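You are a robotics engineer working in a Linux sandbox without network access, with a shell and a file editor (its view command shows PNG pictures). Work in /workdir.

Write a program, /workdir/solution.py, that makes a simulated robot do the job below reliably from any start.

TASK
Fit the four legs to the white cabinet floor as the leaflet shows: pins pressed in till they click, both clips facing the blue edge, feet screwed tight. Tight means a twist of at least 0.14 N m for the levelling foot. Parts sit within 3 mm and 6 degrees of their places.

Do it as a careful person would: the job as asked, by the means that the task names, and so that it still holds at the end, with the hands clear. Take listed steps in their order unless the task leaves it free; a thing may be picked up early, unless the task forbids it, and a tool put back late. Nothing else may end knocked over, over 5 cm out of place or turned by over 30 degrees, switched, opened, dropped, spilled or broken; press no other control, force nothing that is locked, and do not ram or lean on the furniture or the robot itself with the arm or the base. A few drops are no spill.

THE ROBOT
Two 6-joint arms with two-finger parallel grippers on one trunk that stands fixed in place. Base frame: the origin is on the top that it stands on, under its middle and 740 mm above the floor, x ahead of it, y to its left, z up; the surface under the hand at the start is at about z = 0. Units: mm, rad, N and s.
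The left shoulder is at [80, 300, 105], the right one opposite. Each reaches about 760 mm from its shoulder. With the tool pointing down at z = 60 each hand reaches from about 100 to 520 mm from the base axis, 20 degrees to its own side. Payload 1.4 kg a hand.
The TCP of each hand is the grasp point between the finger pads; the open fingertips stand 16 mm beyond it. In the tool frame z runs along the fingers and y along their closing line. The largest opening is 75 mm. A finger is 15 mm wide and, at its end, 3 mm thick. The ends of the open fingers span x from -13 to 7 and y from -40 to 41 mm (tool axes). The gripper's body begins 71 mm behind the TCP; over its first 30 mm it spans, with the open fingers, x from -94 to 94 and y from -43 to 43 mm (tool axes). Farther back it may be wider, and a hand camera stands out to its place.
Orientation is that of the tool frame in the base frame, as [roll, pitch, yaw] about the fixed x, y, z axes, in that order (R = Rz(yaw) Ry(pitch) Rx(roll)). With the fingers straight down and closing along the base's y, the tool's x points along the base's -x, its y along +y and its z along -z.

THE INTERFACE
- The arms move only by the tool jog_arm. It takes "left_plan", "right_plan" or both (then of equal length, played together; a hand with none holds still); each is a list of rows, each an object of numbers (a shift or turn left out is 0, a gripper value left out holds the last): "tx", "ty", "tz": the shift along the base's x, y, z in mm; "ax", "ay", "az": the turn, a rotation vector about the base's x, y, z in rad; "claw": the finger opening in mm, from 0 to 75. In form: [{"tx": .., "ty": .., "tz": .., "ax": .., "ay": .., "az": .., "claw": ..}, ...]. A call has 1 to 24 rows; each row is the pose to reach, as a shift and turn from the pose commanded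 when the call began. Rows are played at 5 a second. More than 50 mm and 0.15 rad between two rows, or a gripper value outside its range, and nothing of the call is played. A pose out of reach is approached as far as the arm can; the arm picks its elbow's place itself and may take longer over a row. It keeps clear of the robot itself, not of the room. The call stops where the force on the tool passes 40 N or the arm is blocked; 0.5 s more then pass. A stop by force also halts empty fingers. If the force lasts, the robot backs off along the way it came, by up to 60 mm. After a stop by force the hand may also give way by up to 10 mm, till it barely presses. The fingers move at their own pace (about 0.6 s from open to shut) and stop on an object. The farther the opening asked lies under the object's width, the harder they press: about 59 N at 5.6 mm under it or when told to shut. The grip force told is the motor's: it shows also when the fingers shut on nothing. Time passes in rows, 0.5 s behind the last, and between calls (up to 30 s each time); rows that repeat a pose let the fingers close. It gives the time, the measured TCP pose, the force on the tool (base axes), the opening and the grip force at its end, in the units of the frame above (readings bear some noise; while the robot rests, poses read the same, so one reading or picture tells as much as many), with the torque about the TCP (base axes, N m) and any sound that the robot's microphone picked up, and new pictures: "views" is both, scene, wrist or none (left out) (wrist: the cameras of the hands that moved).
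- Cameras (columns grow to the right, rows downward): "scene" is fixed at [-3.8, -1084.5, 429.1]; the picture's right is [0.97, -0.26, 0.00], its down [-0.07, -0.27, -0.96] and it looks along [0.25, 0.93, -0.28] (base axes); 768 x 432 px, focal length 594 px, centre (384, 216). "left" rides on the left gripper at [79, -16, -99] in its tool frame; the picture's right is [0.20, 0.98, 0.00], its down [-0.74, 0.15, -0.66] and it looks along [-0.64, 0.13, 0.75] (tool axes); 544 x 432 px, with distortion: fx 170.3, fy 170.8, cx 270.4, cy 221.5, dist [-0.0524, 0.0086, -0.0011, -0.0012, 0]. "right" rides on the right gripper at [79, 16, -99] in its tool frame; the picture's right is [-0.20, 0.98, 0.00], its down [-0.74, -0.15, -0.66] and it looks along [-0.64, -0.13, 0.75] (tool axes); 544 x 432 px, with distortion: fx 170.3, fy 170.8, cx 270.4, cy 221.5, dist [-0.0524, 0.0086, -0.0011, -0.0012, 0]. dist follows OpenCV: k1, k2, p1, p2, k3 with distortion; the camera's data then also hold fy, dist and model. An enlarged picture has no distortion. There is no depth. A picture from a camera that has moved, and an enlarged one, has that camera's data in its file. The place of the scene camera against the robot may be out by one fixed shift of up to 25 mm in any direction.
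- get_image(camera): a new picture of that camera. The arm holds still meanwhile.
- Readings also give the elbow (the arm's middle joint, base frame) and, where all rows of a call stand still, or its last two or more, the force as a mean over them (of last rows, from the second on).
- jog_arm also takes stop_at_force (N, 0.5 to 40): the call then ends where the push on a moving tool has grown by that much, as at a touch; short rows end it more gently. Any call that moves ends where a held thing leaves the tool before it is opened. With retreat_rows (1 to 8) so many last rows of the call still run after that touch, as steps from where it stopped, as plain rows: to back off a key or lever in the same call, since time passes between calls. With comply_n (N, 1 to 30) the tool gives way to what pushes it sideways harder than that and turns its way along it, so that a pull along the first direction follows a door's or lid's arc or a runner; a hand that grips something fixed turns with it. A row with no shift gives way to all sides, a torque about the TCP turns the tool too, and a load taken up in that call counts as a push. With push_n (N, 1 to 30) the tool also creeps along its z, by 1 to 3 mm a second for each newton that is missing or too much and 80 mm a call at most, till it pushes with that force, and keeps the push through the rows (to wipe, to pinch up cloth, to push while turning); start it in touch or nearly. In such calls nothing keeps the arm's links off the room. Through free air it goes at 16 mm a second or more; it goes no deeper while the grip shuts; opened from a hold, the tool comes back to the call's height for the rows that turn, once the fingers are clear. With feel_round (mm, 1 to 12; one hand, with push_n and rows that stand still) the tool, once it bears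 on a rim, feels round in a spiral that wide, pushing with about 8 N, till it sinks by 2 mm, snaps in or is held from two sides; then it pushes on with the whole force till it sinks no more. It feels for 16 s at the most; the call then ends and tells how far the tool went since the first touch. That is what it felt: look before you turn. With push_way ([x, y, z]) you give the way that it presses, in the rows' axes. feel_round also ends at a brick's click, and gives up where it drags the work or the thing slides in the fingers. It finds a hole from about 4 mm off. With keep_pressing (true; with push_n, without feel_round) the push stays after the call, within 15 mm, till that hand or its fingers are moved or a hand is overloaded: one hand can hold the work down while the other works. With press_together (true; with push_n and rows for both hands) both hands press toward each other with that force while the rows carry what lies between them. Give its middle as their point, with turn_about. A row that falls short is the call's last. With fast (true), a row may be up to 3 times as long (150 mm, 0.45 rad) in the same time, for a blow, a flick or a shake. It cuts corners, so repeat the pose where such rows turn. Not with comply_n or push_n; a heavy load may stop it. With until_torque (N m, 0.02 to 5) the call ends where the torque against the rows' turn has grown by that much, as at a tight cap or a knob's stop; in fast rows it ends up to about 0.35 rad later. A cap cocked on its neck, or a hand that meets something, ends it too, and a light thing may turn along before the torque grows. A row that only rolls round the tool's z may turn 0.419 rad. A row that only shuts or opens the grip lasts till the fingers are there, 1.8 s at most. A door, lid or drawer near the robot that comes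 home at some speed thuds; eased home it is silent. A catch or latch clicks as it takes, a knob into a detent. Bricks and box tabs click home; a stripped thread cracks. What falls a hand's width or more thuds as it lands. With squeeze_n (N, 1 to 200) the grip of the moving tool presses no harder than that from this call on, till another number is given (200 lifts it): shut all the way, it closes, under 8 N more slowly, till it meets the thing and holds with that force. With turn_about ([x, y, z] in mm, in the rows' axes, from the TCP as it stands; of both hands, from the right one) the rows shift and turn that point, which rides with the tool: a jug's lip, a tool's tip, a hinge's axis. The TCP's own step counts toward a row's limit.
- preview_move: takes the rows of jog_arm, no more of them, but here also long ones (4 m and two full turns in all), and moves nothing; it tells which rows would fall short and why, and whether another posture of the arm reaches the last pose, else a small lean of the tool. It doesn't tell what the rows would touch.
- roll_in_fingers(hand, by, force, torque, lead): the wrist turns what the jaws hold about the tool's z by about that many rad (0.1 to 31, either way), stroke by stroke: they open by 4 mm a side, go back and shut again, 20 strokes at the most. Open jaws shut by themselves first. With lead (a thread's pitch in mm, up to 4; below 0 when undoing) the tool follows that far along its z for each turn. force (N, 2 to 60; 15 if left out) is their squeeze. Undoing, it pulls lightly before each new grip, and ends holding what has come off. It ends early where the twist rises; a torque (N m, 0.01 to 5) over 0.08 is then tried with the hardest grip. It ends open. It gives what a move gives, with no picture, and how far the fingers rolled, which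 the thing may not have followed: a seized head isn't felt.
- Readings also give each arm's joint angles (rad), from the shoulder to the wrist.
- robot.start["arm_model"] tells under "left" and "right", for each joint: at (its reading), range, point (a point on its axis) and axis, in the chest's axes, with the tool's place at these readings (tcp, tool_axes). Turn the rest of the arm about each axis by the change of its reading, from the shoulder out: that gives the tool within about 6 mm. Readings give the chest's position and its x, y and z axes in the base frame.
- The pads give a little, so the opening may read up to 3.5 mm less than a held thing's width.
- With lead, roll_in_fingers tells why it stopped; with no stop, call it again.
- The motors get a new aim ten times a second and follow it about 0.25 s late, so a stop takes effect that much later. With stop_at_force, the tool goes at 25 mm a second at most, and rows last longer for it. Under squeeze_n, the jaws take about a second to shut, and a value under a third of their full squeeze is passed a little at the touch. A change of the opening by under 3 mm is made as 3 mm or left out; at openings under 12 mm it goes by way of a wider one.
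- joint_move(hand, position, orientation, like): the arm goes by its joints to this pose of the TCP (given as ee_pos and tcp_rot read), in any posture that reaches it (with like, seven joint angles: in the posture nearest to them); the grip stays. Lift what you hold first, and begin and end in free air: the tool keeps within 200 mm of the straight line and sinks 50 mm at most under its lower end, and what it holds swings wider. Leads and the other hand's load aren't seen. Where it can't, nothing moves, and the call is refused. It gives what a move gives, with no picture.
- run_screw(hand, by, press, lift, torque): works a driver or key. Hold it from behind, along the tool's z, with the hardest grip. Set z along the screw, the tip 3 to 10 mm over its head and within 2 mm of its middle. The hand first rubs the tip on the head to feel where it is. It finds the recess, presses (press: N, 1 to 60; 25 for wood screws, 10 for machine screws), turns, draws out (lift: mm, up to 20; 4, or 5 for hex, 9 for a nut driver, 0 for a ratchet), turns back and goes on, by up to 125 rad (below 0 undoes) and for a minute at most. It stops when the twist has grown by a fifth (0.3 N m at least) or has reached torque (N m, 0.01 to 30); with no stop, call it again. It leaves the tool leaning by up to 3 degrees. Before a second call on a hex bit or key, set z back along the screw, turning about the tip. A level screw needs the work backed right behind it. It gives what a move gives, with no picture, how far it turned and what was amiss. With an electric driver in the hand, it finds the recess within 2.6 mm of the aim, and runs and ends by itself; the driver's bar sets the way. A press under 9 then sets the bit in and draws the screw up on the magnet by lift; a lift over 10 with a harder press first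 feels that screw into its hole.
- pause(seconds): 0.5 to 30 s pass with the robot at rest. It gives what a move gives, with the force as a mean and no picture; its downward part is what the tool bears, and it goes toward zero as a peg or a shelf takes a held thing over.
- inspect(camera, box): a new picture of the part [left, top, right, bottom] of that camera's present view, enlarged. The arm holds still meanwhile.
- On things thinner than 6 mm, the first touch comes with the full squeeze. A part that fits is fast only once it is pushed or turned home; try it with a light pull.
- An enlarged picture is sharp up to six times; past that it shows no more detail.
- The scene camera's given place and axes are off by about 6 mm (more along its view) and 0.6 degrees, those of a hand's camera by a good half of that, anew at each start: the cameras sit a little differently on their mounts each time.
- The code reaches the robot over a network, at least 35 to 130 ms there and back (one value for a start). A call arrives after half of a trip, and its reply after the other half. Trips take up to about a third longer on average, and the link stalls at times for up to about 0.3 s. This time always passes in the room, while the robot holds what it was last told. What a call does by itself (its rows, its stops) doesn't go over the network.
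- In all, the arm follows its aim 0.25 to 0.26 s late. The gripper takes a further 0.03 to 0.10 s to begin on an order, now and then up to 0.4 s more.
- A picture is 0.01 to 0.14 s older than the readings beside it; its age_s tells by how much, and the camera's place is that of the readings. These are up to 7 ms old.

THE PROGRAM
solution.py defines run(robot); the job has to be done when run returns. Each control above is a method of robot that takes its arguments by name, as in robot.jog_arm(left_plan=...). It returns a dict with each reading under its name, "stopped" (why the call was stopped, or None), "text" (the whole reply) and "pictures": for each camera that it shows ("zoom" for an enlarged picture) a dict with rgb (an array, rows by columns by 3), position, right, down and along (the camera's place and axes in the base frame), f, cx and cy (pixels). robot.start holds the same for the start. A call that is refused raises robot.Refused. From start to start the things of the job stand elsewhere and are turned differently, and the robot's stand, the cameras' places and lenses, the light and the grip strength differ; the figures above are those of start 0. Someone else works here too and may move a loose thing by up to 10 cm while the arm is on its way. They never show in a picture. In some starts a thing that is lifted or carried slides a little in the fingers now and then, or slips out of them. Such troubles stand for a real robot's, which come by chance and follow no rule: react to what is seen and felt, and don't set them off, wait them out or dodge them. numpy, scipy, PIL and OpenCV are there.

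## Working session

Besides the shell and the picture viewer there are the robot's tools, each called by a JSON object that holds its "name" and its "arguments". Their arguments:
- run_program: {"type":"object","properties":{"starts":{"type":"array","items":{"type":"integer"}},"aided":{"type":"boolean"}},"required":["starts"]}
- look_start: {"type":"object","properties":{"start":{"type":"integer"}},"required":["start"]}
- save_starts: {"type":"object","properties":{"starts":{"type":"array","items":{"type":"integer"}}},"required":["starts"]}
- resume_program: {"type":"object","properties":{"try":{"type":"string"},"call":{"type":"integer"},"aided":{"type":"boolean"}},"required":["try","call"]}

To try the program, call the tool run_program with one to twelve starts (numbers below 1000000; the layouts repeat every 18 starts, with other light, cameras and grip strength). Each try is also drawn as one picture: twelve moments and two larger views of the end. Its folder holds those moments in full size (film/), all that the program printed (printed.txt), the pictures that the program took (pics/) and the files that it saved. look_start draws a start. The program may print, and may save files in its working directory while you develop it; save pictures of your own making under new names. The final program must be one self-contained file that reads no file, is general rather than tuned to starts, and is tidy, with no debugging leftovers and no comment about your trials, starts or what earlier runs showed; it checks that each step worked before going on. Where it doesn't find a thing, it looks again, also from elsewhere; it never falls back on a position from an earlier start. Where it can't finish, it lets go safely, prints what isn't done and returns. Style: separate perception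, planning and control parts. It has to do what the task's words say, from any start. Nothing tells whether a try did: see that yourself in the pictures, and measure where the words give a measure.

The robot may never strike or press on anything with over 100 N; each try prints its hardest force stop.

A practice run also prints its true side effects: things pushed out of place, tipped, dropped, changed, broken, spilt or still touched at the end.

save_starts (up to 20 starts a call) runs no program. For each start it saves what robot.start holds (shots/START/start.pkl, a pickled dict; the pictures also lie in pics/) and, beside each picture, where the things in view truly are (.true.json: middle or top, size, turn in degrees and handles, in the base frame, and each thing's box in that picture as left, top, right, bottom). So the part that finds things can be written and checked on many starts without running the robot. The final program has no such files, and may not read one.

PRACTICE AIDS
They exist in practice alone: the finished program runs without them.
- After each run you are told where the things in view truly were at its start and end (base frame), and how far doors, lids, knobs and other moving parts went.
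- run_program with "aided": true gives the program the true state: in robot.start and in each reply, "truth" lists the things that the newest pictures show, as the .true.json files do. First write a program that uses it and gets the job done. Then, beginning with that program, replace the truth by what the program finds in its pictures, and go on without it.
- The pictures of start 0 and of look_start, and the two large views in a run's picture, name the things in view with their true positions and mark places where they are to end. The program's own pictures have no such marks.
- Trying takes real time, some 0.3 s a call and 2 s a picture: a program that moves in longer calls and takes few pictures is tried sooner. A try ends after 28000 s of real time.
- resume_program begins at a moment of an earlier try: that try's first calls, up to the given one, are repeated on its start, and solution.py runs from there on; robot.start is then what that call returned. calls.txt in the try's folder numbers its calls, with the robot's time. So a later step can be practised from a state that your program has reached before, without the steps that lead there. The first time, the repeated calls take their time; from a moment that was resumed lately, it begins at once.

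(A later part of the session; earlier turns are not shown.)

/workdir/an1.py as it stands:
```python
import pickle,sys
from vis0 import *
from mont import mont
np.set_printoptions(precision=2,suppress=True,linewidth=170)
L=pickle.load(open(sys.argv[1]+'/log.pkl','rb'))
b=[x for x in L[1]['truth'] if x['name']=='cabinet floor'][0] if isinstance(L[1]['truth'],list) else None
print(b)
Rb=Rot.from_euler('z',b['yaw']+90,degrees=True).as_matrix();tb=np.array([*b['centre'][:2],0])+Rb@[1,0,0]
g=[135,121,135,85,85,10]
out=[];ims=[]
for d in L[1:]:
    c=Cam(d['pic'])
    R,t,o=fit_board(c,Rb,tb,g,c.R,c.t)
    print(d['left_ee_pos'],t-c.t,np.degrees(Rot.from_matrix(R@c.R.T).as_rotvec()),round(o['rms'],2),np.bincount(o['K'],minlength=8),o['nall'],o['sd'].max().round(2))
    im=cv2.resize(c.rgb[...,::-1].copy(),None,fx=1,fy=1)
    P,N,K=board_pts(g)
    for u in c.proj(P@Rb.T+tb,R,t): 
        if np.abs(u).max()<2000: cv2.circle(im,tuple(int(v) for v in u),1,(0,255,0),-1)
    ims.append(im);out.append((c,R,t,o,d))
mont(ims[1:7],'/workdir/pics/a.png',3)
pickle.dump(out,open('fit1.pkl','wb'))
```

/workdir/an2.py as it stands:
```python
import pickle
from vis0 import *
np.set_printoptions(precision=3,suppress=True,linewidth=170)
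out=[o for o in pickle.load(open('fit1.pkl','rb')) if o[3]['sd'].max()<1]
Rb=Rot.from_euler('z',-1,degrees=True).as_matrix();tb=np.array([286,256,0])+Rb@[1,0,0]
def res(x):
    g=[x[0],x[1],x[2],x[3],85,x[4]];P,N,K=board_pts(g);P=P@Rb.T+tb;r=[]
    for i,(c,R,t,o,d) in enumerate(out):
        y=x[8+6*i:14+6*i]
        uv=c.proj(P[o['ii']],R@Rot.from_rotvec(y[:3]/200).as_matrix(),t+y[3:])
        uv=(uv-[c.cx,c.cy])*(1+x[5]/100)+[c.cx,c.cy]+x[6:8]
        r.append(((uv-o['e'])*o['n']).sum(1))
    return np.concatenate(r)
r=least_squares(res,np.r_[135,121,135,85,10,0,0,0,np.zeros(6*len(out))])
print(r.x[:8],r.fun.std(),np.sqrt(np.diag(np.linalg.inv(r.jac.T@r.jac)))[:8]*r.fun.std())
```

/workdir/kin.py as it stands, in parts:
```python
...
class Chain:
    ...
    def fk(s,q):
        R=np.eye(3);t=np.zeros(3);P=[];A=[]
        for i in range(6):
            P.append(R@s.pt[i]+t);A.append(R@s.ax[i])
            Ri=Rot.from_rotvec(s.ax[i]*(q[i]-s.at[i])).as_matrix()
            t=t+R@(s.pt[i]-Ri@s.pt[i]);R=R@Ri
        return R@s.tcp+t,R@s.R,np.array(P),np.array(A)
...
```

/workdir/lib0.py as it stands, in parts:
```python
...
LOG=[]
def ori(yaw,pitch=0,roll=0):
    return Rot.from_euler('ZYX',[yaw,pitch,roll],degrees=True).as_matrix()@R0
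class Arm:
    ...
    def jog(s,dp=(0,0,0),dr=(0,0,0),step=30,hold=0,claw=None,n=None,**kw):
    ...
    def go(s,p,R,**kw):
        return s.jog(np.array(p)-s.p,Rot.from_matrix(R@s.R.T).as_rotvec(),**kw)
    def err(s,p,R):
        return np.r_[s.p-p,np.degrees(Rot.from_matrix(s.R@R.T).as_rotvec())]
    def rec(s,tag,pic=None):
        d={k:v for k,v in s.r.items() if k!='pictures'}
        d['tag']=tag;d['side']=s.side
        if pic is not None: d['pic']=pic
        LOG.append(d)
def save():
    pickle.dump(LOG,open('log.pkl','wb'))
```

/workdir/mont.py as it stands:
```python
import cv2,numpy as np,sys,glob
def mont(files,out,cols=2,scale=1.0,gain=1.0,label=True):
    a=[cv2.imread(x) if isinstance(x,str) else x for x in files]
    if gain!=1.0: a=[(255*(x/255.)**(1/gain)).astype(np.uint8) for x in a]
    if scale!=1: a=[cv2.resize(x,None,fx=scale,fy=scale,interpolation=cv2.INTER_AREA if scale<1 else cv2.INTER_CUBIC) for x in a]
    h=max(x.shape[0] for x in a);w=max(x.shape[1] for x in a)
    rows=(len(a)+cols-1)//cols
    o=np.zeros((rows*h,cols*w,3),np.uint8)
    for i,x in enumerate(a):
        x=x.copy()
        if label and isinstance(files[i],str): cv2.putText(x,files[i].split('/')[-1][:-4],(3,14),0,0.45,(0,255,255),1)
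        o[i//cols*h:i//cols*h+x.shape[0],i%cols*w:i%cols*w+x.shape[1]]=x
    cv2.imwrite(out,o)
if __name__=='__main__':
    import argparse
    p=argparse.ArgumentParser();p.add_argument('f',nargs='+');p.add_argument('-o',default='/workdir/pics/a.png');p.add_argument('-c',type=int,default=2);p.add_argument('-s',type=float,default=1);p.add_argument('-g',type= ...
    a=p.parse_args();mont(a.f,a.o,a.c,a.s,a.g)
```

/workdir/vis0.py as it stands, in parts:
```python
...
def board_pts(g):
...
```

```bash
cd /workdir && sed -i 's/g=\[135,121,135,85,85,10\]/g=[135,124,135,85,85,10.1]/' an1.py && python3 an1.py runs/005_start12 && python3 an2.py
```

```text
{'name': 'cabinet floor', 'centre': [286.0, 256.0, 9.0], 'size': [270.0, 272.0, 18.0], 'yaw': -91.0, 'tilt': 0, 'foot_top_z': [0.0, 18.0]}
[302.1, 448.9, 151.1] [ 3.71  0.68 -1.22] [-3.56  0.64 -1.04] 0.1 [ 0 46  0 35  0 20 20 17] 138 0.42
[330.2, 300.2, 150.9] [5.21 4.47 1.4 ] [-2.48  2.24 -1.03] 0.09 [ 0 50 48 46  0 20 20 20] 205 0.34
[330.2, 199.5, 149.1] [7.3  6.67 1.22] [-1.34  2.66 -1.07] 0.09 [10 38 60 44 12 20 20 20] 224 0.3
[279.3, 199.5, 109.5] [6.68 6.32 1.74] [-1.11  2.97 -0.93] 0.1 [55 36 49 39 20 20 20  0] 239 0.21
[281.2, 300.3, 110.0] [4.97 3.34 1.23] [-2.32  2.27 -1.16] 0.13 [33 39 36 55 20 20 17 20] 240 0.24
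[370.1, 168.9, 110.9] [7.8  7.97 2.14] [-1.36  2.76 -1.03] 0.09 [ 0 50 43 34  0  3 20 20] 170 0.36
[369.4, 170.1, 70.1] [7.04 7.65 2.06] [-1.19  2.94 -1.19] 0.1 [ 0 43 34 28  0  0 20 20] 145 0.3
[369.8, 339.9, 69.4] [4.86 3.51 0.95] [-2.66  2.04 -1.27] 0.09 [ 0 50 37 21  0  0 20 20] 148 0.3
[200.7, 340.0, 69.9] [ 5.13  0.14 -0.5 ] [-2.82  1.47 -1.19] 0.1 [60 26 49 54 20 20  0 20] 249 0.19
[200.7, 328.7, 69.9] [ 5.4   0.66 -0.29] [-2.75  1.56 -1.02] 0.1 [60 25 42 52 20 20  0 20] 239 0.21
[200.0, 169.9, 120.2] [ 9.35  3.91 -0.54] [ 0.18  3.12 -1.2 ] 0.11 [50 33 53 56 20 20  0 20] 252 0.36
[280.7, 250.9, 140.5] [ 7.48  1.69 -1.67] [-1.45  3.04 -1.18] 0.13 [43 47 48 49 20 20 20 20] 267 0.25
[369.7, 169.6, 119.3] [ 7.98  2.83 -5.7 ] [-0.66  3.38 -0.95] 0.09 [31 43  0 55 20  0 20  0] 169 0.41
[280.8, 249.0, 141.0] [ 6.31 -0.43 -6.81] [-1.    3.28 -1.08] 0.1 [48 50 17 40  0 20  0 20] 198 0.45
[279.0, 249.9, 140.6] [5.49 4.16 1.56] [-1.75  2.63 -1.11] 0.09 [56 39 44 54 20 20  0  9] 242 0.38
[279.9, 249.9, 139.9] [2.2  4.   1.33] [-1.76  2.13 -1.29] 0.11 [51 46 47 45 20 20 20 20] 269 0.27
[279.5, 249.2, 139.9] [-0.67  1.81 -1.76] [-1.6   2.2  -1.12] 0.14 [40 56 41 35 20 20 20  5] 237 0.36
[369.8, 339.9, 120.1] [-1.97  2.42  1.56] [-2.5   1.33 -1.06] 0.12 [49 33 51  0  6 20  0 20] 183 0.42
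[300.3, 339.6, 119.9] [1.65 3.25 2.56] [-2.83  1.29 -1.  ] 0.1 [27 47 60  7  0 20 20 14] 195 0.29
[279.6, 250.2, 140.0] [5.93 3.69 0.75] [-1.68  2.37 -1.23] 0.08 [55 39 44 54 20 20  0  9] 241 0.38
[280.9, 100.0, 129.3] [10.35  4.89 -0.98] [ 0.27  3.16 -1.1 ] 0.1 [ 8 52  0 51 20  0 20 20] 171 0.43
[300.2, 48.8, 100.3] [11.79  7.12 -4.29] [ 0.78  2.61 -0.88] 0.05 [ 0 41  0  0  0  0 20  0] 61 7.53
[300.0, 49.6, 98.2] [11.9   4.14 -4.83] [ 0.95  3.72 -0.9 ] 0.16 [ 7 18  0 60  1  0 20  0] 107 0.78
[134.99  124.218 135.033  85.057  10.161   0.389   0.017   0.474] 0.09506819084629983 [0.008 0.011 0.014 0.009 0.003 0.084 0.017 0.135]
```

```bash
cd /workdir && sed -i 's/g=\[135,124,135,85,85,10.1\]/g=[135,124.25,135,85,85,10.15]/' an1.py && python3 an1.py runs/005_start12 >/dev/null && cat > an3.py <<'EOF'
import pickle,sys
from vis0 import *
from kin import Chain
np.set_printoptions(precision=2,suppress=True,linewidth=190)
out=[o for o in pickle.load(open('fit1.pkl','rb')) if o[3]['sd'].max()<1]
am=pickle.load(open(sys.argv[1]+'/log.pkl','rb'))[0]
ch=Chain(am['left'],np.array([0,0,105.]))
Rb=Rot.from_euler('z',-1,degrees=True).as_matrix();tb=np.array([286,256,0])+Rb@[1,0,0]
P,N,K=board_pts([135,124.25,135,85,85,10.15]);P=P@Rb.T+tb
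D=[]
for c,R,t,o,d in out:
    q=np.array(d['left_joint angles'])[[0,1,3,4,5,6]]
    p,Rt,Pj,Aj=ch.fk(q)
    Rr=Rot.from_euler('xyz',d['left_tcp_rot']).as_matrix()
    # gravity torques, point masses
    m=[(Pj[1]+Pj[2])/2,(Pj[2]+Pj[3])/2,Pj[4],(Pj[5]*.7+p*.3)];ms=[1.4,1.0,.45,1.0];first=[1,2,3,5]
    tau=np.array([sum(mm*9.81*np.cross(x-Pj[j],[0,0,-1])@Aj[j]/1000 for x,mm,f in zip(m,ms,first) if f>=j) for j in range(6)])
    D.append((q,Pj,Aj,tau))
    if len(sys.argv)>2: print(p-d['left_ee_pos'],np.degrees(Rot.from_matrix(Rt@Rr.T).as_rotvec()),Rr.T@(c.t-d['left_ee_pos']),tau)
def pose(x,i):
    c=out[i][0];q,Pj,Aj,tau=D[i]
    dl=x[:6]/200+x[12:18]*tau/200
    R=c.R@Rot.from_rotvec(x[6:9]/200).as_matrix();t=c.t+c.R@x[9:12]
    for j in range(5,-1,-1):
        Q=Rot.from_rotvec(Aj[j]*dl[j]).as_matrix();R=Q@R;t=Pj[j]+Q@(t-Pj[j])
    Q=Rot.from_rotvec(x[21:24]/200).as_matrix()
    return Q@R,Pj[0]+Q@(t-Pj[0])+x[18:21]
for name,pri in (('offsets',np.r_[[10]*6,[1.5]*3,[3]*3,[1e-3]*6,.5,.5,1e-3,[1e-3]*3]),('grav',np.r_[[10]*6,[1.5]*3,[3]*3,[10]*6,.5,.5,1e-3,[1e-3]*3]),('all',np.r_[[10]*6,[1.5]*3,[3]*3,[10]*6,5,5,5,[5]*3])):
    def res(x):
        r=[]
        for i,(c,R,t,o,d) in enumerate(out):
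            R2,t2=pose(x,i);r.append(np.r_[t2-t,Rot.from_matrix(R2@R.T).as_rotvec()*200])
        return np.r_[np.concatenate(r)/.5,x/pri]
    r=least_squares(res,np.zeros(24));x=r.x
    e=r.fun[:-24].reshape(-1,6)*.5
    print(name,'off deg',np.degrees(x[:6]/200),'mount',np.degrees(x[6:9]/200),x[9:12],'k',np.degrees(x[12:18]/200),'base',x[18:21],np.degrees(x[21:]/200),'rms',e.std(0))
    if name=='all':
        for i in range(len(out)): print(out[i][4]['left_ee_pos'],e[i,:3],np.degrees(e[i,3:]/200))
EOF
python3 an3.py runs/005_start12 v
```

```text
[-0.36  0.01 -0.09] [-0.03 -0.05  0.03] [ 78.45 -15.54 -98.68] [ 0.    6.42  4.86  0.07 -0.06 -0.  ]
[-0.16 -0.25 -0.12] [-0.02 -0.04  0.09] [ 78.45 -15.73 -98.79] [ 0.    6.16  4.85  0.05 -0.    0.  ]
[ 0.09 -0.03  0.25] [ 0.04 -0.01 -0.02] [ 77.94 -15.64 -98.64] [ 0.    6.69  4.84  0.05  0.04 -0.  ]
[-0.31  0.33 -0.14] [0.08 0.08 0.02] [ 78.09 -15.67 -98.63] [0.   5.18 4.86 0.05 0.05 0.  ]
[-0.27  0.02 -0.26] [0.04 0.08 0.03] [ 78.1  -15.49 -98.62] [ 0.    4.63  4.86  0.05 -0.    0.  ]
[-0.21  0.32 -0.12] [0.03 0.11 0.03] [ 77.97 -15.07 -98.39] [0.   8.16 4.87 0.04 0.05 0.  ]
[ 0.    0.02 -0.03] [-0.02 -0.08  0.14] [ 78.19 -15.57 -98.76] [0.   8.16 4.82 0.04 0.05 0.  ]
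[-0.05  0.03  0.3 ] [ 0.04 -0.15  0.02] [ 78.47 -15.4  -98.78] [ 0.    7.51  4.79  0.04 -0.01  0.  ]
[-0.1   0.14 -0.21] [ 0.08  0.08 -0.02] [ 77.88 -15.48 -98.73] [ 0.    2.34  4.79  0.05 -0.02 -0.  ]
[-0.11  0.06  0.07] [ 0.07 -0.02 -0.03] [ 78.51 -15.3  -98.57] [ 0.    2.27  4.79  0.05 -0.02 -0.  ]
[ 0.17 -0.42  0.02] [-0.    0.03 -0.14] [ 78.65 -15.26 -98.88] [ 0.    3.77  4.86  0.03 -0.   -0.  ]
[-0.06  0.35  0.03] [-0.02 -0.08  0.09] [ 79.23 -15.06 -98.61] [ 0.    4.65  4.88  0.06 -0.06  0.  ]
[-0.02  0.33 -0.22] [0.01 0.06 0.03] [ 80.14 -15.3  -98.56] [ 0.    7.53  4.93  0.1  -0.11 -0.  ]
[0.21 0.08 0.09] [-0.02 -0.03  0.03] [ 80.01 -15.82 -98.95] [ 0.    3.97  4.94  0.12 -0.12 -0.  ]
[-0.32 -0.01 -0.11] [ 0.11  0.   -0.14] [ 78.31 -15.53 -98.58] [0.   4.7  4.87 0.05 0.02 0.  ]
[-0.26 -0.35 -0.33] [-0.04  0.07 -0.03] [ 77.89 -16.39 -98.73] [0.   4.29 4.91 0.08 0.1  0.  ]
[-0.18 -0.18 -0.15] [ 0.01  0.06 -0.03] [ 78.13 -17.11 -98.68] [ 0.    3.36  5.    0.18  0.13 -0.  ]
[ 0.27 -0.28  0.26] [ 0.04 -0.08 -0.09] [ 78.4  -17.26 -98.82] [0.   6.49 4.96 0.14 0.12 0.  ]
[-0.15 -0.1   0.09] [-0.04  0.    0.02] [ 78.04 -16.05 -98.54] [ 0.    5.13  4.89  0.06  0.07 -0.  ]
[-0.06 -0.25  0.38] [-0.03 -0.13 -0.02] [ 78.35 -15.54 -98.98] [ 0.    4.74  4.87  0.05  0.03 -0.  ]
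[0.15 0.04 0.23] [0.01 0.02 0.03] [ 78.81 -15.05 -99.01] [ 0.    7.03  4.87  0.04 -0.01  0.  ]
[ 0.03 -0.06  0.33] [-0.1  -0.07  0.03] [ 79.97 -15.69 -98.97] [ 0.    8.22  4.9   0.08 -0.08  0.  ]
offsets off deg [-1.22  0.29 -0.09  2.26 -1.97 -2.39] mount [-0.09 -0.2  -0.22] [-0.35 -0.43  4.91] k [-0.  0.  0.  0.  0. -0.] base [ 6.97 -2.22 -0.  ] [ 0. -0.  0.] rms [0.42 0.78 0.82 0.69 0.57 0.38]
grav off deg [-1.21  0.12 -2.78  1.63 -1.97 -2.38] mount [ 0.28 -0.15 -0.18] [-0.31  0.09  3.43] k [-0.    0.02  0.6   2.52  2.83 -0.11] base [ 6.96 -2.17 -0.  ] [ 0. -0.  0.] rms [0.37 0.79 0.82 0.68 0.53 0.38]
all off deg [-0.98 -0.03 -0.5   1.87 -2.41 -2.35] mount [ 0.01 -0.21 -0.14] [-0.08  1.15  2.86] k [-0.    0.03  0.27  1.41  1.88 -0.04] base [10.76 -1.31 -1.66] [ 0.38 -0.6   0.25] rms [0.31 0.41 0.3  0.26 0.35 0.38]
[302.1, 448.9, 151.1] [ 0.32 -0.03  0.2 ] [ 0.08  0.01 -0.08]
[330.2, 300.2, 150.9] [-0.04 -0.47 -0.09] [ 0.13 -0.06 -0.08]
[330.2, 199.5, 149.1] [-0.6  -0.51  0.36] [-0.    0.07 -0.07]
[279.3, 199.5, 109.5] [-0.02 -0.71 -0.51] [ 0.04 -0.14 -0.16]
[281.2, 300.3, 110.0] [ 0.1   0.06 -0.35] [-0.08 -0.12  0.04]
[370.1, 168.9, 110.9] [-0.19 -0.43 -0.51] [ 0.21  0.12 -0.05]
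[369.4, 170.1, 70.1] [ 0.38  0.35 -0.38] [ 0.04 -0.07  0.12]
[369.8, 339.9, 69.4] [-0.32  1.06  0.34] [-0.04 -0.15  0.17]
[200.7, 340.0, 69.9] [-0.13  0.08 -0.12] [-0.13 -0.03  0.08]
[200.7, 328.7, 69.9] [-0.41 -0.02 -0.04] [-0.06  0.05 -0.09]
[200.0, 169.9, 120.2] [0.39 0.12 0.35] [0.02 0.16 0.14]
[280.7, 250.9, 140.5] [-0.04  0.6  -0.12] [-0.04 -0.02  0.1 ]
[369.7, 169.6, 119.3] [ 0.01 -0.42 -0.04] [ 0.04  0.12 -0.12]
[280.8, 249.0, 141.0] [-0.54  0.04  0.12] [-0.07 -0.01  0.  ]
[279.0, 249.9, 140.6] [ 0.44  0.08 -0.29] [ 0.01 -0.04  0.  ]
[279.9, 249.9, 139.9] [0.32 0.17 0.07] [-0.06  0.06  0.18]
[279.5, 249.2, 139.9] [-0.04  0.14  0.03] [-0.09 -0.04  0.03]
[369.8, 339.9, 120.1] [ 0.41 -0.15 -0.16] [-0.02  0.06 -0.06]
[300.3, 339.6, 119.9] [-0.37 -0.4  -0.18] [ 0.05 -0.08 -0.14]
[279.6, 250.2, 140.0] [0.02 0.54 0.48] [-0.07  0.19  0.13]
[280.9, 100.0, 129.3] [0.35 0.27 0.32] [-0.01  0.06  0.04]
[300.0, 49.6, 98.2] [-0.16 -0.37  0.53] [-0.04 -0.18 -0.18]
```

```bash
cd /workdir && cat > exp.py <<'EOF'
def zoom_at(robot,cam,P,half):
    c=robot.start['pictures'][cam];d=P-c['position']
    u=c['cx']+c['f']*(d@c['right'])/(d@c['along']);v=c['cy']+c['f']*(d@c['down'])/(d@c['along'])
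    h=half*c['f']/(d@c['along'])
    return robot.inspect(camera=cam,box=[int(max(0,u-h*16/9)),int(max(0,v-h)),int(min(768,u+h*16/9)),int(min(432,v+h))])['pictures']['zoom']
def run(robot):
    L=Arm(robot,'left');Rr=Arm(robot,'right')
    LOG.append(robot.start['arm_model'])
    tr=robot.start['truth'];b=np.array([x for x in tr if x['name']=='cabinet floor'][0]['centre'])*[1,1,0]
    L.jog((0,0,40));Rr.jog((0,0,40))
    if b[1]<60:
      for yaw,claw in ((0,75),(-90,75),(-90,0),(-45,30)):
        p=np.array([300,150,70.]);R=ori(yaw)
        if L.p[2]>100: L.go(p+[0,0,70],R)
        L.go(p,R,claw=claw,hold=3);r=L.go(p,R,views='wrist');L.rec('grip',r['pictures']['left'])
        L.rec('gripz',zoom_at(robot,'scene',p+[0,0,70],100))
        L.rec('gripz',robot.inspect(camera='left',box=[200,150,340,260])['pictures']['zoom'])
      L.jog((0,0,70),claw=75)
    for A,sg in ((L,1),(Rr,-1)):
        base=np.array([60,300*sg,0])
        for dx,dy,z,yaw,pit in ((0,60,140,0,0),(-60,60,100,0,0),(-60,0,100,0,-15),(0,0,110,0,15),(-40,30,100,40,0),(-40,30,100,80,0),(-40,30,100,-40,0),(-40,30,100,-80,0),(30,60,110,-80,20),(30,60,110,60,-15),(-80,110,80,0,0),(0,-40,110,0,-25),(-80,-60,90,0,-15),(0,130,150,0,0)):
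            p=b+[dx,dy*sg,z];az=np.degrees(np.arctan2(*(p-base)[1::-1]))
            R=ori(az+yaw,pit)
            if np.linalg.norm(p-base)>470+(-pit*4 if pit<0 else 0): continue
            try:
                A.go(p,R);r=A.go(p,R,views='wrist')
            except robot.Refused as e: print(e);continue
            print(A.side,p,yaw,pit,A.err(p,R),r['stopped'])
            A.rec('cal',r['pictures'][A.side])
        A.go([300,300*sg,170],ori(0))
    for p,yaw in (((200,170,70),0),((170,300,70),0),((145,234,35),0),((145,234,35),-110),((700,300,100),0)):
        dp=np.array(p)-L.p;dr=Rot.from_matrix(ori(yaw)@L.R.T).as_rotvec()
        r=robot.preview_move(left_plan=[dict(tx=dp[0],ty=dp[1],tz=dp[2],ax=dr[0],ay=dr[1],az=dr[2])]);print(r)
    save()
EOF
cat lib0.py exp.py > solution.py
```

```text
(no output)
```

{"name": "run_program", "arguments": {"starts": [13,5,9,16], "aided": true}}

```text
start 13: the program ran to its end; ended at 102 s after 83 calls; force stops 0; side effects: none; picture: runs/006_start13/film.png
truly, at the start (base frame, mm): cabinet floor middle [288.0, 58.0, 9.0], turned -94.0 degrees; leg socket middle [216.0, 262.0, 18.0], turned -91.0 degrees; leg tube middle [354.0, 266.0, 40.0], turned -88.0 degrees; toe kick clip middle [277.0, -143.0, 7.0], turned -72.0 degrees; leg socket middle [206.0, 353.0, 18.0], turned -81.0 degrees; leg tube middle [367.0, 330.0, 40.0], turned -92.0 degrees; toe kick clip middle [257.0, -241.0, 7.0], turned -96.0 degrees; leg socket middle [289.0, 250.0, 18.0], turned -94.0 degrees; leg tube middle [443.0, 240.0, 40.0], turned -107.0 degrees; leg socket middle [282.0, 356.0, 18.0], turned -83.0 degrees; leg tube middle [440.0, 301.0, 40.0], turned -60.0 degrees; locking pin middle [195.0, -116.0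, 27.0], turned -90.0 degrees; levelling foot middle [359.0, -155.0, 19.0], turned -92.0 degrees; levelling foot middle [344.0, -244.0, 19.0], turned -74.0 degrees; levelling foot middle [444.0, -157.0, 19.0], turned -95.0 degrees; levelling foot middle [419.0, -269.0, 19.0], turned -97.0 degrees
truly, at the end (base frame, mm): cabinet floor middle [288.0, 58.0, 9.0], turned -94.0 degrees; leg socket middle [216.0, 262.0, 18.0], turned -91.0 degrees; leg tube middle [354.0, 266.0, 40.0], turned -88.0 degrees; toe kick clip middle [277.0, -143.0, 7.0], turned -72.0 degrees; leg socket middle [206.0, 353.0, 18.0], turned -81.0 degrees; leg tube middle [367.0, 330.0, 40.0], turned -92.0 degrees; toe kick clip middle [257.0, -241.0, 7.0], turned -96.0 degrees; leg socket middle [289.0, 250.0, 18.0], turned -94.0 degrees; leg tube middle [443.0, 240.0, 40.0], turned -107.0 degrees; leg socket middle [282.0, 356.0, 18.0], turned -83.0 degrees; leg tube middle [440.0, 301.0, 40.0], turned -60.0 degrees; locking pin middle [195.0, -116.0, 27.0], turned -90.0 degrees; levelling foot middle [359.0, -155.0, 19.0], turned -92.0 degrees; locking pin middle [195.0, -162.0, 27.0], turned -90.0 degrees; levelling foot middle [344.0, -244.0, 19.0], turned -74.0 degrees; locking pin middle [195.0, -208.0, 27.0], turned -90.0 degrees
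 (1 is at the shoulder); short by 304.0 mm and 0.0 rad; no clear posture reaches the last pose from here)', 'left hand would fall short': 'row 1 (row 1: joint 4 at its end (1 is at the shoulder); short by 304.0 mm and 0.0 rad; no clear posture reaches the last pose from here)', 'truth': [{'name': 'cabinet floor', 'centre': [288.0, 58.0, 9.0], 'size': [270.0, 272.0, 18.0], 'yaw': -94.0, 'tilt': 0, 'foot_top_z': [0.0, 18.0]}, {'name': 'leg socket', 'centre': [216.0, 262.0, 18.0], 'size': [52.0, 52.0, 35.0], 'yaw': -91.0, 'tilt': 0, 'foot_top_z': [0.0, 35.0]}, {'name': 'leg tube', 'centre': [354.0, 266.0, 40.0], 'size': [31.0, 31.0, 80.0], 'yaw': -88.0, 'tilt': 0, 'foot_top_z': [0.0, 80.0]}, {'name': 'toe kick clip', 'centre': [277.0, -143.0, 7.0], 'size': [42.0, 50.0, 14.0], 'yaw': -72.0, 'tilt': 0, 'foot_top_z': [0.0, 14.0]}, {'name': 'leg socket', 'centre': [206.0, 353.0, 18.0], 'size': [52.0, 52.0, 35.0], 'yaw': -81.0, 'tilt': 0, 'foot_top_z': [0.0, 35.0]}, {'name': 'leg tube', 'centre': [367.0, 330.0, 40.0], 'size': [31.0, 31.0, 80.0], 'yaw': -92.0, 'tilt': 0, 'foot_top_z': [0.0, 80.0]}, {'name': 'toe kick clip', 'centre': [257.0, -241.0, 7.0], 'size': [42.0, 50.0, 14.0], 'yaw': -96.0, 'tilt': 0, 'foot_top_z': [0.0, 14.0]}, {'name': 'leg socket', 'centre': [289.0, 250.0, 18.0], 'size': [52.0, 52.0, 35.0], 'yaw': -94.0, 'tilt': 0, 'foot_top_z': [0.0, 35.0]}, {'name': 'leg tube', 'centre': [443.0, 240.0, 40.0], 'size': [31.0, 31.0, 80.0], 'yaw': -107.0, 'tilt': 0, 'foot_top_z': [0.0, 80.0]}, {'name': 'leg socket', 'centre': [282.0, 356.0, 18.0], 'size': [52.0, 52.0, 35.0], 'yaw': -83.0, 'tilt': 0, 'foot_top_z': [0.0, 35.0]}, {'name': 'leg tube', 'centre': [440.0, 301.0, 40.0], 'size': [31.0, 31.0, 80.0], 'yaw': -60.0, 'tilt': 0, 'foot_top_z': [0.0, 80.0]}, {'name': 'locking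 pin', 'centre': [195.0, -116.0, 27.0], 'size': [16.0, 16.0, 44.0], 'yaw': -90.0, 'tilt': 0, 'foot_top_z': [5.0, 49.0]}, {'name': 'levelling foot', 'centre': [359.0, -155.0, 19.0], 'size': [50.0, 49.0, 38.0], 'yaw': -92.0, 'tilt': 0, 'foot_top_z': [0.0, 39.0]}, {'name': 'locking pin', 'centre': [195.0, -162.0, 27.0], 'size': [16.0, 16.0, 44.0], 'yaw': -90.0, 'tilt': 0, 'foot_top_z': [5.0, 49.0]}, {'name': 'levelling foot', 'centre': [344.0, -244.0, 19.0], 'size': [50.0, 49.0, 38.0], 'yaw': -74.0, 'tilt': 0, 'foot_top_z': [0.0, 39.0]}, {'name': 'locking pin', 'centre': [195.0, -208.0, 27.0], 'size': [16.0, 16.0, 44.0], 'yaw': -90.0, 'tilt': 0, 'foot_top_z': [5.0, 49.0]}], 'pictures': {}}

start 5: the program ran to its end; ended at 87 s after 65 calls; force stops 0; side effects: none; picture: runs/006_start5/film.png
truly, at the start (base frame, mm): cabinet floor middle [273.0, 64.0, 9.0], turned -87.0 degrees; leg socket middle [181.0, 268.0, 18.0], turned -93.0 degrees; leg tube middle [383.0, 278.0, 40.0], turned -82.0 degrees; toe kick clip middle [272.0, -148.0, 7.0], turned -84.0 degrees; leg socket middle [208.0, 358.0, 18.0], turned -61.0 degrees; leg tube middle [379.0, 338.0, 40.0], turned -98.0 degrees; toe kick clip middle [318.0, -274.0, 7.0], turned -107.0 degrees; leg socket middle [301.0, 266.0, 18.0], turned -104.0 degrees; leg tube middle [444.0, 282.0, 40.0], turned -101.0 degrees; leg socket middle [298.0, 348.0, 18.0], turned -97.0 degrees; leg tube middle [435.0, 371.0, 40.0], turned -78.0 degrees; levelling foot middle [359.0, -126.0, 19.0], turned -89.0 degrees; levelling foot middle [348.0, -198.0, 19.0], turned -92.0 degrees; levelling foot middle [454.0, -151.0, 19.0], turned -119.0 degrees; levelling foot middle [452.0, -238.0, 19.0],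 turned -100.0 degrees; pressure gauge middle [425.0, -363.0, 38.0], turned -90.0 degrees
truly, at the end (base frame, mm): cabinet floor middle [273.0, 64.0, 9.0], turned -87.0 degrees; leg socket middle [181.0, 268.0, 18.0], turned -93.0 degrees; leg tube middle [383.0, 278.0, 40.0], turned -82.0 degrees; toe kick clip middle [272.0, -148.0, 7.0], turned -84.0 degrees; leg socket middle [208.0, 358.0, 18.0], turned -61.0 degrees; leg tube middle [379.0, 338.0, 40.0], turned -98.0 degrees; toe kick clip middle [318.0, -274.0, 7.0], turned -107.0 degrees; leg socket middle [301.0, 266.0, 18.0], turned -104.0 degrees; leg tube middle [444.0, 282.0, 40.0], turned -101.0 degrees; leg socket middle [298.0, 348.0, 18.0], turned -97.0 degrees; leg tube middle [435.0, 371.0, 40.0], turned -78.0 degrees; locking pin middle [195.0, -116.0, 27.0], turned -90.0 degrees; levelling foot middle [359.0, -126.0, 19.0], turned -89.0 degrees; locking pin middle [195.0, -162.0, 27.0], turned -90.0 degrees; levelling foot middle [348.0, -198.0, 19.0], turned -92.0 degrees; locking pin middle [195.0, -208.0, 27.0], turned -90.0 degrees
1 is at the shoulder); short by 306.0 mm and 0.0 rad; no clear posture reaches the last pose from here)', 'left hand would fall short': 'row 1 (row 1: joint 4 at its end (1 is at the shoulder); short by 306.0 mm and 0.0 rad; no clear posture reaches the last pose from here)', 'truth': [{'name': 'cabinet floor', 'centre': [273.0, 64.0, 9.0], 'size': [270.0, 272.0, 18.0], 'yaw': -87.0, 'tilt': 0, 'foot_top_z': [0.0, 18.0]}, {'name': 'leg socket', 'centre': [181.0, 268.0, 18.0], 'size': [52.0, 52.0, 35.0], 'yaw': -93.0, 'tilt': 0, 'foot_top_z': [0.0, 35.0]}, {'name': 'leg tube', 'centre': [383.0, 278.0, 40.0], 'size': [31.0, 31.0, 80.0], 'yaw': -82.0, 'tilt': 0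, 'foot_top_z': [0.0, 80.0]}, {'name': 'toe kick clip', 'centre': [272.0, -148.0, 7.0], 'size': [42.0, 50.0, 14.0], 'yaw': -84.0, 'tilt': 0, 'foot_top_z': [0.0, 14.0]}, {'name': 'leg socket', 'centre': [208.0, 358.0, 18.0], 'size': [52.0, 52.0, 35.0], 'yaw': -61.0, 'tilt': 0, 'foot_top_z': [0.0, 35.0]}, {'name': 'leg tube', 'centre': [379.0, 338.0, 40.0], 'size': [31.0, 31.0, 80.0], 'yaw': -98.0, 'tilt': 0, 'foot_top_z': [0.0, 80.0]}, {'name': 'toe kick clip', 'centre': [318.0, -274.0, 7.0], 'size': [42.0, 50.0, 14.0], 'yaw': -107.0, 'tilt': 0, 'foot_top_z': [0.0, 14.0]}, {'name': 'leg socket', 'centre': [301.0, 266.0, 18.0], 'size': [52.0, 52.0, 35.0], 'yaw': -104.0, 'tilt': 0, 'foot_top_z': [0.0, 35.0]}, {'name': 'leg tube', 'centre': [444.0, 282.0, 40.0], 'size': [31.0, 31.0, 80.0], 'yaw': -101.0, 'tilt': 0, 'foot_top_z': [0.0, 80.0]}, {'name': 'leg socket', 'centre': [298.0, 348.0, 18.0], 'size': [52.0, 52.0, 35.0], 'yaw': -97.0, 'tilt': 0, 'foot_top_z': [0.0, 35.0]}, {'name': 'leg tube', 'centre': [435.0, 371.0, 40.0], 'size': [31.0, 31.0, 80.0], 'yaw': -78.0, 'tilt': 0, 'foot_top_z': [0.0, 80.0]}, {'name': 'locking pin', 'centre': [195.0, -116.0, 27.0], 'size': [16.0, 16.0, 44.0], 'yaw': -90.0, 'tilt': 0, 'foot_top_z': [5.0, 49.0]}, {'name': 'levelling foot', 'centre': [359.0, -126.0, 19.0], 'size': [50.0, 49.0, 38.0], 'yaw': -89.0, 'tilt': 0, 'foot_top_z': [0.0, 39.0]}, {'name': 'locking pin', 'centre': [195.0, -162.0, 27.0], 'size': [16.0, 16.0, 44.0], 'yaw': -90.0, 'tilt': 0, 'foot_top_z': [5.0, 49.0]}, {'name': 'levelling foot', 'centre': [348.0, -198.0, 19.0], 'size': [50.0, 49.0, 38.0], 'yaw': -92.0, 'tilt': 0, 'foot_top_z': [0.0, 39.0]}, {'name': 'locking pin', 'centre': [195.0, -208.0, 27.0], 'size': [16.0, 16.0, 44.0], 'yaw': -90.0, 'tilt': 0, 'foot_top_z':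 [5.0, 49.0]}], 'pictures': {}}

start 9: the program ran to its end; ended at 60 s after 47 calls; force stops 0; side effects: none; picture: runs/006_start9/film.png
truly, at the start (base frame, mm): cabinet floor middle [316.0, 162.0, 9.0], turned -98.0 degrees; leg socket middle [150.0, 371.0, 18.0], turned -83.0 degrees; leg tube middle [372.0, 372.0, 40.0], turned -100.0 degrees; toe kick clip middle [265.0, -35.0, 7.0], turned -93.0 degrees; leg socket middle [156.0, 459.0, 18.0], turned -74.0 degrees; leg tube middle [366.0, 463.0, 40.0], turned -83.0 degrees; toe kick clip middle [260.0, -143.0, 7.0], turned -103.0 degrees; leg socket middle [290.0, 367.0, 18.0], turned -82.0 degrees; leg tube middle [452.0, 368.0, 40.0], turned -125.0 degrees; leg socket middle [247.0, 438.0, 18.0], turned -88.0 degrees; leg tube middle [445.0, 468.0, 40.0], turned -74.0 degrees; locking pin middle [195.0, -16.0, 27.0], turned -90.0 degrees; levelling foot middle [343.0, -44.0, 19.0], turned -97.0 degrees; locking pin middle [195.0, -62.0, 27.0], turned -90.0 degrees; levelling foot middle [346.0, -124.0, 19.0], turned -75.0 degrees; locking pin middle [195.0, -108.0, 27.0], turned -90.0 degrees
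truly, at the end (base frame, mm): cabinet floor middle [316.0, 162.0, 9.0], turned -98.0 degrees; leg socket middle [150.0, 371.0, 18.0], turned -83.0 degrees; leg tube middle [372.0, 372.0, 40.0], turned -100.0 degrees; toe kick clip middle [265.0, -35.0, 7.0], turned -93.0 degrees; leg socket middle [156.0, 459.0, 18.0], turned -74.0 degrees; leg tube middle [366.0, 463.0, 40.0], turned -83.0 degrees; toe kick clip middle [260.0, -143.0, 7.0], turned -103.0 degrees; leg socket middle [290.0, 367.0, 18.0], turned -82.0 degrees; leg tube middle [452.0, 368.0, 40.0], turned -125.0 degrees; leg socket middle [247.0, 438.0, 18.0], turned -88.0 degrees; leg tube middle [445.0, 468.0, 40.0], turned -74.0 degrees; locking pin middle [195.0, -16.0, 27.0], turned -90.0 degrees; levelling foot middle [343.0, -44.0, 19.0], turned -97.0 degrees; locking pin middle [195.0, -62.0, 27.0], turned -90.0 degrees; levelling foot middle [346.0, -124.0, 19.0], turned -75.0 degrees; locking pin middle [195.0, -108.0, 27.0], turned -90.0 degrees
d (1 is at the shoulder); short by 304.0 mm and 0.0 rad; no clear posture reaches the last pose from here)', 'left hand would fall short': 'row 1 (row 1: joint 4 at its end (1 is at the shoulder); short by 304.0 mm and 0.0 rad; no clear posture reaches the last pose from here)', 'truth': [{'name': 'cabinet floor', 'centre': [316.0, 162.0, 9.0], 'size': [270.0, 272.0, 18.0], 'yaw': -98.0, 'tilt': 0, 'foot_top_z': [0.0, 18.0]}, {'name': 'leg socket', 'centre': [150.0, 371.0, 18.0], 'size': [52.0, 52.0, 35.0], 'yaw': -83.0, 'tilt': 0, 'foot_top_z': [0.0, 35.0]}, {'name': 'leg tube', 'centre': [372.0, 372.0, 40.0], 'size': [31.0, 31.0, 80.0], 'yaw': -100.0, 'tilt': 0, 'foot_top_z': [0.0, 80.0]}, {'name': 'toe kick clip', 'centre': [265.0, -35.0, 7.0], 'size':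 [42.0, 50.0, 14.0], 'yaw': -93.0, 'tilt': 0, 'foot_top_z': [0.0, 14.0]}, {'name': 'leg socket', 'centre': [156.0, 459.0, 18.0], 'size': [52.0, 52.0, 35.0], 'yaw': -74.0, 'tilt': 0, 'foot_top_z': [0.0, 35.0]}, {'name': 'leg tube', 'centre': [366.0, 463.0, 40.0], 'size': [31.0, 31.0, 80.0], 'yaw': -83.0, 'tilt': 0, 'foot_top_z': [0.0, 80.0]}, {'name': 'toe kick clip', 'centre': [260.0, -143.0, 7.0], 'size': [42.0, 50.0, 14.0], 'yaw': -103.0, 'tilt': 0, 'foot_top_z': [0.0, 14.0]}, {'name': 'leg socket', 'centre': [290.0, 367.0, 18.0], 'size': [52.0, 52.0, 35.0], 'yaw': -82.0, 'tilt': 0, 'foot_top_z': [0.0, 35.0]}, {'name': 'leg tube', 'centre': [452.0, 368.0, 40.0], 'size': [31.0, 31.0, 80.0], 'yaw': -125.0, 'tilt': 0, 'foot_top_z': [0.0, 80.0]}, {'name': 'leg socket', 'centre': [247.0, 438.0, 18.0], 'size': [52.0, 52.0, 35.0], 'yaw': -88.0, 'tilt': 0, 'foot_top_z': [0.0, 35.0]}, {'name': 'leg tube', 'centre': [445.0, 468.0, 40.0], 'size': [31.0, 31.0, 80.0], 'yaw': -74.0, 'tilt': 0, 'foot_top_z': [0.0, 80.0]}, {'name': 'locking pin', 'centre': [195.0, -16.0, 27.0], 'size': [16.0, 16.0, 44.0], 'yaw': -90.0, 'tilt': 0, 'foot_top_z': [5.0, 49.0]}, {'name': 'levelling foot', 'centre': [343.0, -44.0, 19.0], 'size': [50.0, 49.0, 38.0], 'yaw': -97.0, 'tilt': 0, 'foot_top_z': [0.0, 39.0]}, {'name': 'locking pin', 'centre': [195.0, -62.0, 27.0], 'size': [16.0, 16.0, 44.0], 'yaw': -90.0, 'tilt': 0, 'foot_top_z': [5.0, 49.0]}, {'name': 'levelling foot', 'centre': [346.0, -124.0, 19.0], 'size': [50.0, 49.0, 38.0], 'yaw': -75.0, 'tilt': 0, 'foot_top_z': [0.0, 39.0]}, {'name': 'locking pin', 'centre': [195.0, -108.0, 27.0], 'size': [16.0, 16.0, 44.0], 'yaw': -90.0, 'tilt': 0, 'foot_top_z': [5.0, 49.0]}], 'pictures': {}}

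start 16: the program ran to its end; ended at 84 s after 65 calls; force stops 0; side effects: none; picture: runs/006_start16/film.png
truly, at the start (base frame, mm): cabinet floor middle [305.0, 68.0, 9.0], turned -84.0 degrees; leg tube middle [361.0, 292.0, 40.0], turned -92.0 degrees; toe kick clip middle [256.0, -144.0, 7.0], turned -87.0 degrees; leg tube middle [501.0, 221.0, 40.0], turned -88.0 degrees; toe kick clip middle [276.0, -248.0, 7.0], turned -83.0 degrees; leg socket middle [287.0, 266.0, 18.0], turned -94.0 degrees; leg tube middle [443.0, 280.0, 40.0], turned -91.0 degrees; leg socket middle [295.0, 342.0, 18.0], turned -108.0 degrees; leg tube middle [528.0, 327.0, 40.0], turned -99.0 degrees; locking pin middle [195.0, -116.0, 27.0], turned -90.0 degrees; levelling foot middle [346.0, -155.0, 19.0], turned -89.0 degrees; locking pin middle [195.0, -162.0, 27.0], turned -90.0 degrees; levelling foot middle [348.0, -273.0, 19.0], turned -96.0 degrees; locking pin middle [195.0, -208.0, 27.0], turned -90.0 degrees; levelling foot middle [432.0, -125.0, 19.0], turned -83.0 degrees; locking pin middle [195.0, -254.0, 27.0], turned -90.0 degrees
truly, at the end (base frame, mm): cabinet floor middle [305.0, 68.0, 9.0], turned -84.0 degrees; leg socket middle [199.0, 274.0, 18.0], turned -91.0 degrees; leg tube middle [361.0, 292.0, 40.0], turned -92.0 degrees; toe kick clip middle [256.0, -144.0, 7.0], turned -87.0 degrees; leg socket middle [199.0, 365.0, 18.0], turned -97.0 degrees; leg tube middle [501.0, 221.0, 40.0], turned -88.0 degrees; toe kick clip middle [276.0, -248.0, 7.0], turned -83.0 degrees; leg socket middle [287.0, 266.0, 18.0], turned -94.0 degrees; leg tube middle [443.0, 280.0, 40.0], turned -91.0 degrees; leg socket middle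 [295.0, 342.0, 18.0], turned -108.0 degrees; leg tube middle [528.0, 327.0, 40.0], turned -99.0 degrees; locking pin middle [195.0, -116.0, 27.0], turned -90.0 degrees; levelling foot middle [346.0, -155.0, 19.0], turned -89.0 degrees; locking pin middle [195.0, -162.0, 27.0], turned -90.0 degrees; levelling foot middle [348.0, -273.0, 19.0], turned -96.0 degrees; locking pin middle [195.0, -208.0, 27.0], turned -90.0 degrees
 (1 is at the shoulder); short by 305.0 mm and 0.0 rad; no clear posture reaches the last pose from here)', 'left hand would fall short': 'row 1 (row 1: joint 4 at its end (1 is at the shoulder); short by 305.0 mm and 0.0 rad; no clear posture reaches the last pose from here)', 'truth': [{'name': 'cabinet floor', 'centre': [305.0, 68.0, 9.0], 'size': [270.0, 272.0, 18.0], 'yaw': -84.0, 'tilt': 0, 'foot_top_z': [0.0, 18.0]}, {'name': 'leg socket', 'centre': [199.0, 274.0, 18.0], 'size': [52.0, 52.0, 35.0], 'yaw': -91.0, 'tilt': 0, 'foot_top_z': [0.0, 35.0]}, {'name': 'leg tube', 'centre': [361.0, 292.0, 40.0], 'size': [31.0, 31.0, 80.0], 'yaw': -92.0, 'tilt': 0, 'foot_top_z': [0.0, 80.0]}, {'name': 'toe kick clip', 'centre': [256.0, -144.0, 7.0], 'size': [42.0, 50.0, 14.0], 'yaw': -87.0, 'tilt': 0, 'foot_top_z': [0.0, 14.0]}, {'name': 'leg socket', 'centre': [199.0, 365.0, 18.0], 'size': [52.0, 52.0, 35.0], 'yaw': -97.0, 'tilt': 0, 'foot_top_z': [0.0, 35.0]}, {'name': 'leg tube', 'centre': [501.0, 221.0, 40.0], 'size': [31.0, 31.0, 80.0], 'yaw': -88.0, 'tilt': 0, 'foot_top_z': [0.0, 80.0]}, {'name': 'toe kick clip', 'centre': [276.0, -248.0, 7.0], 'size': [42.0, 50.0, 14.0], 'yaw': -83.0, 'tilt': 0, 'foot_top_z': [0.0, 14.0]}, {'name': 'leg socket', 'centre': [287.0, 266.0, 18.0], 'size': [52.0, 52.0, 35.0], 'yaw': -94.0, 'tilt': 0, 'foot_top_z': [0.0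, 35.0]}, {'name': 'leg tube', 'centre': [443.0, 280.0, 40.0], 'size': [31.0, 31.0, 80.0], 'yaw': -91.0, 'tilt': 0, 'foot_top_z': [0.0, 80.0]}, {'name': 'leg socket', 'centre': [295.0, 342.0, 18.0], 'size': [52.0, 52.0, 35.0], 'yaw': -108.0, 'tilt': 0, 'foot_top_z': [0.0, 35.0]}, {'name': 'leg tube', 'centre': [528.0, 327.0, 40.0], 'size': [31.0, 31.0, 80.0], 'yaw': -99.0, 'tilt': 0, 'foot_top_z': [0.0, 80.0]}, {'name': 'locking pin', 'centre': [195.0, -116.0, 27.0], 'size': [16.0, 16.0, 44.0], 'yaw': -90.0, 'tilt': 0, 'foot_top_z': [5.0, 49.0]}, {'name': 'levelling foot', 'centre': [346.0, -155.0, 19.0], 'size': [50.0, 49.0, 38.0], 'yaw': -89.0, 'tilt': 0, 'foot_top_z': [0.0, 39.0]}, {'name': 'locking pin', 'centre': [195.0, -162.0, 27.0], 'size': [16.0, 16.0, 44.0], 'yaw': -90.0, 'tilt': 0, 'foot_top_z': [5.0, 49.0]}, {'name': 'levelling foot', 'centre': [348.0, -273.0, 19.0], 'size': [50.0, 49.0, 38.0], 'yaw': -96.0, 'tilt': 0, 'foot_top_z': [0.0, 39.0]}, {'name': 'locking pin', 'centre': [195.0, -208.0, 27.0], 'size': [16.0, 16.0, 44.0], 'yaw': -90.0, 'tilt': 0, 'foot_top_z': [5.0, 49.0]}], 'pictures': {}}
```

```bash
cd /workdir
grep -o "'text': '[^']*'" runs/006_start13/printed.txt; grep -v truth runs/006_start13/printed.txt | grep -v "None$"; python3 - <<'EOF'
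import pickle,cv2,numpy as np,sys
sys.path.insert(0,'/workdir')
from mont import mont
L=pickle.load(open('/workdir/runs/006_start13/log.pkl','rb'))
z=[d for d in L[1:] if d['tag']=='gripz']
mont([d['pic']['rgb'][...,::-1].copy() for d in z[0:8:2]],'/workdir/pics/a.png',2,gain=1.7)
mont([d['pic']['rgb'][...,::-1].copy() for d in [z[1],z[5],z[7]]],'/workdir/pics/b.png',3,gain=1.5,scale=.8)
EOF
```

```text
'text': 'every row is in reach'
'text': 'every row is in reach'
'text': 'left hand would fall short: row 1 (row 1: joint 4 at its end (1 is at the shoulder); short by 304.0 mm and 0.0 rad; no clear posture reaches the last pose from here)'
```

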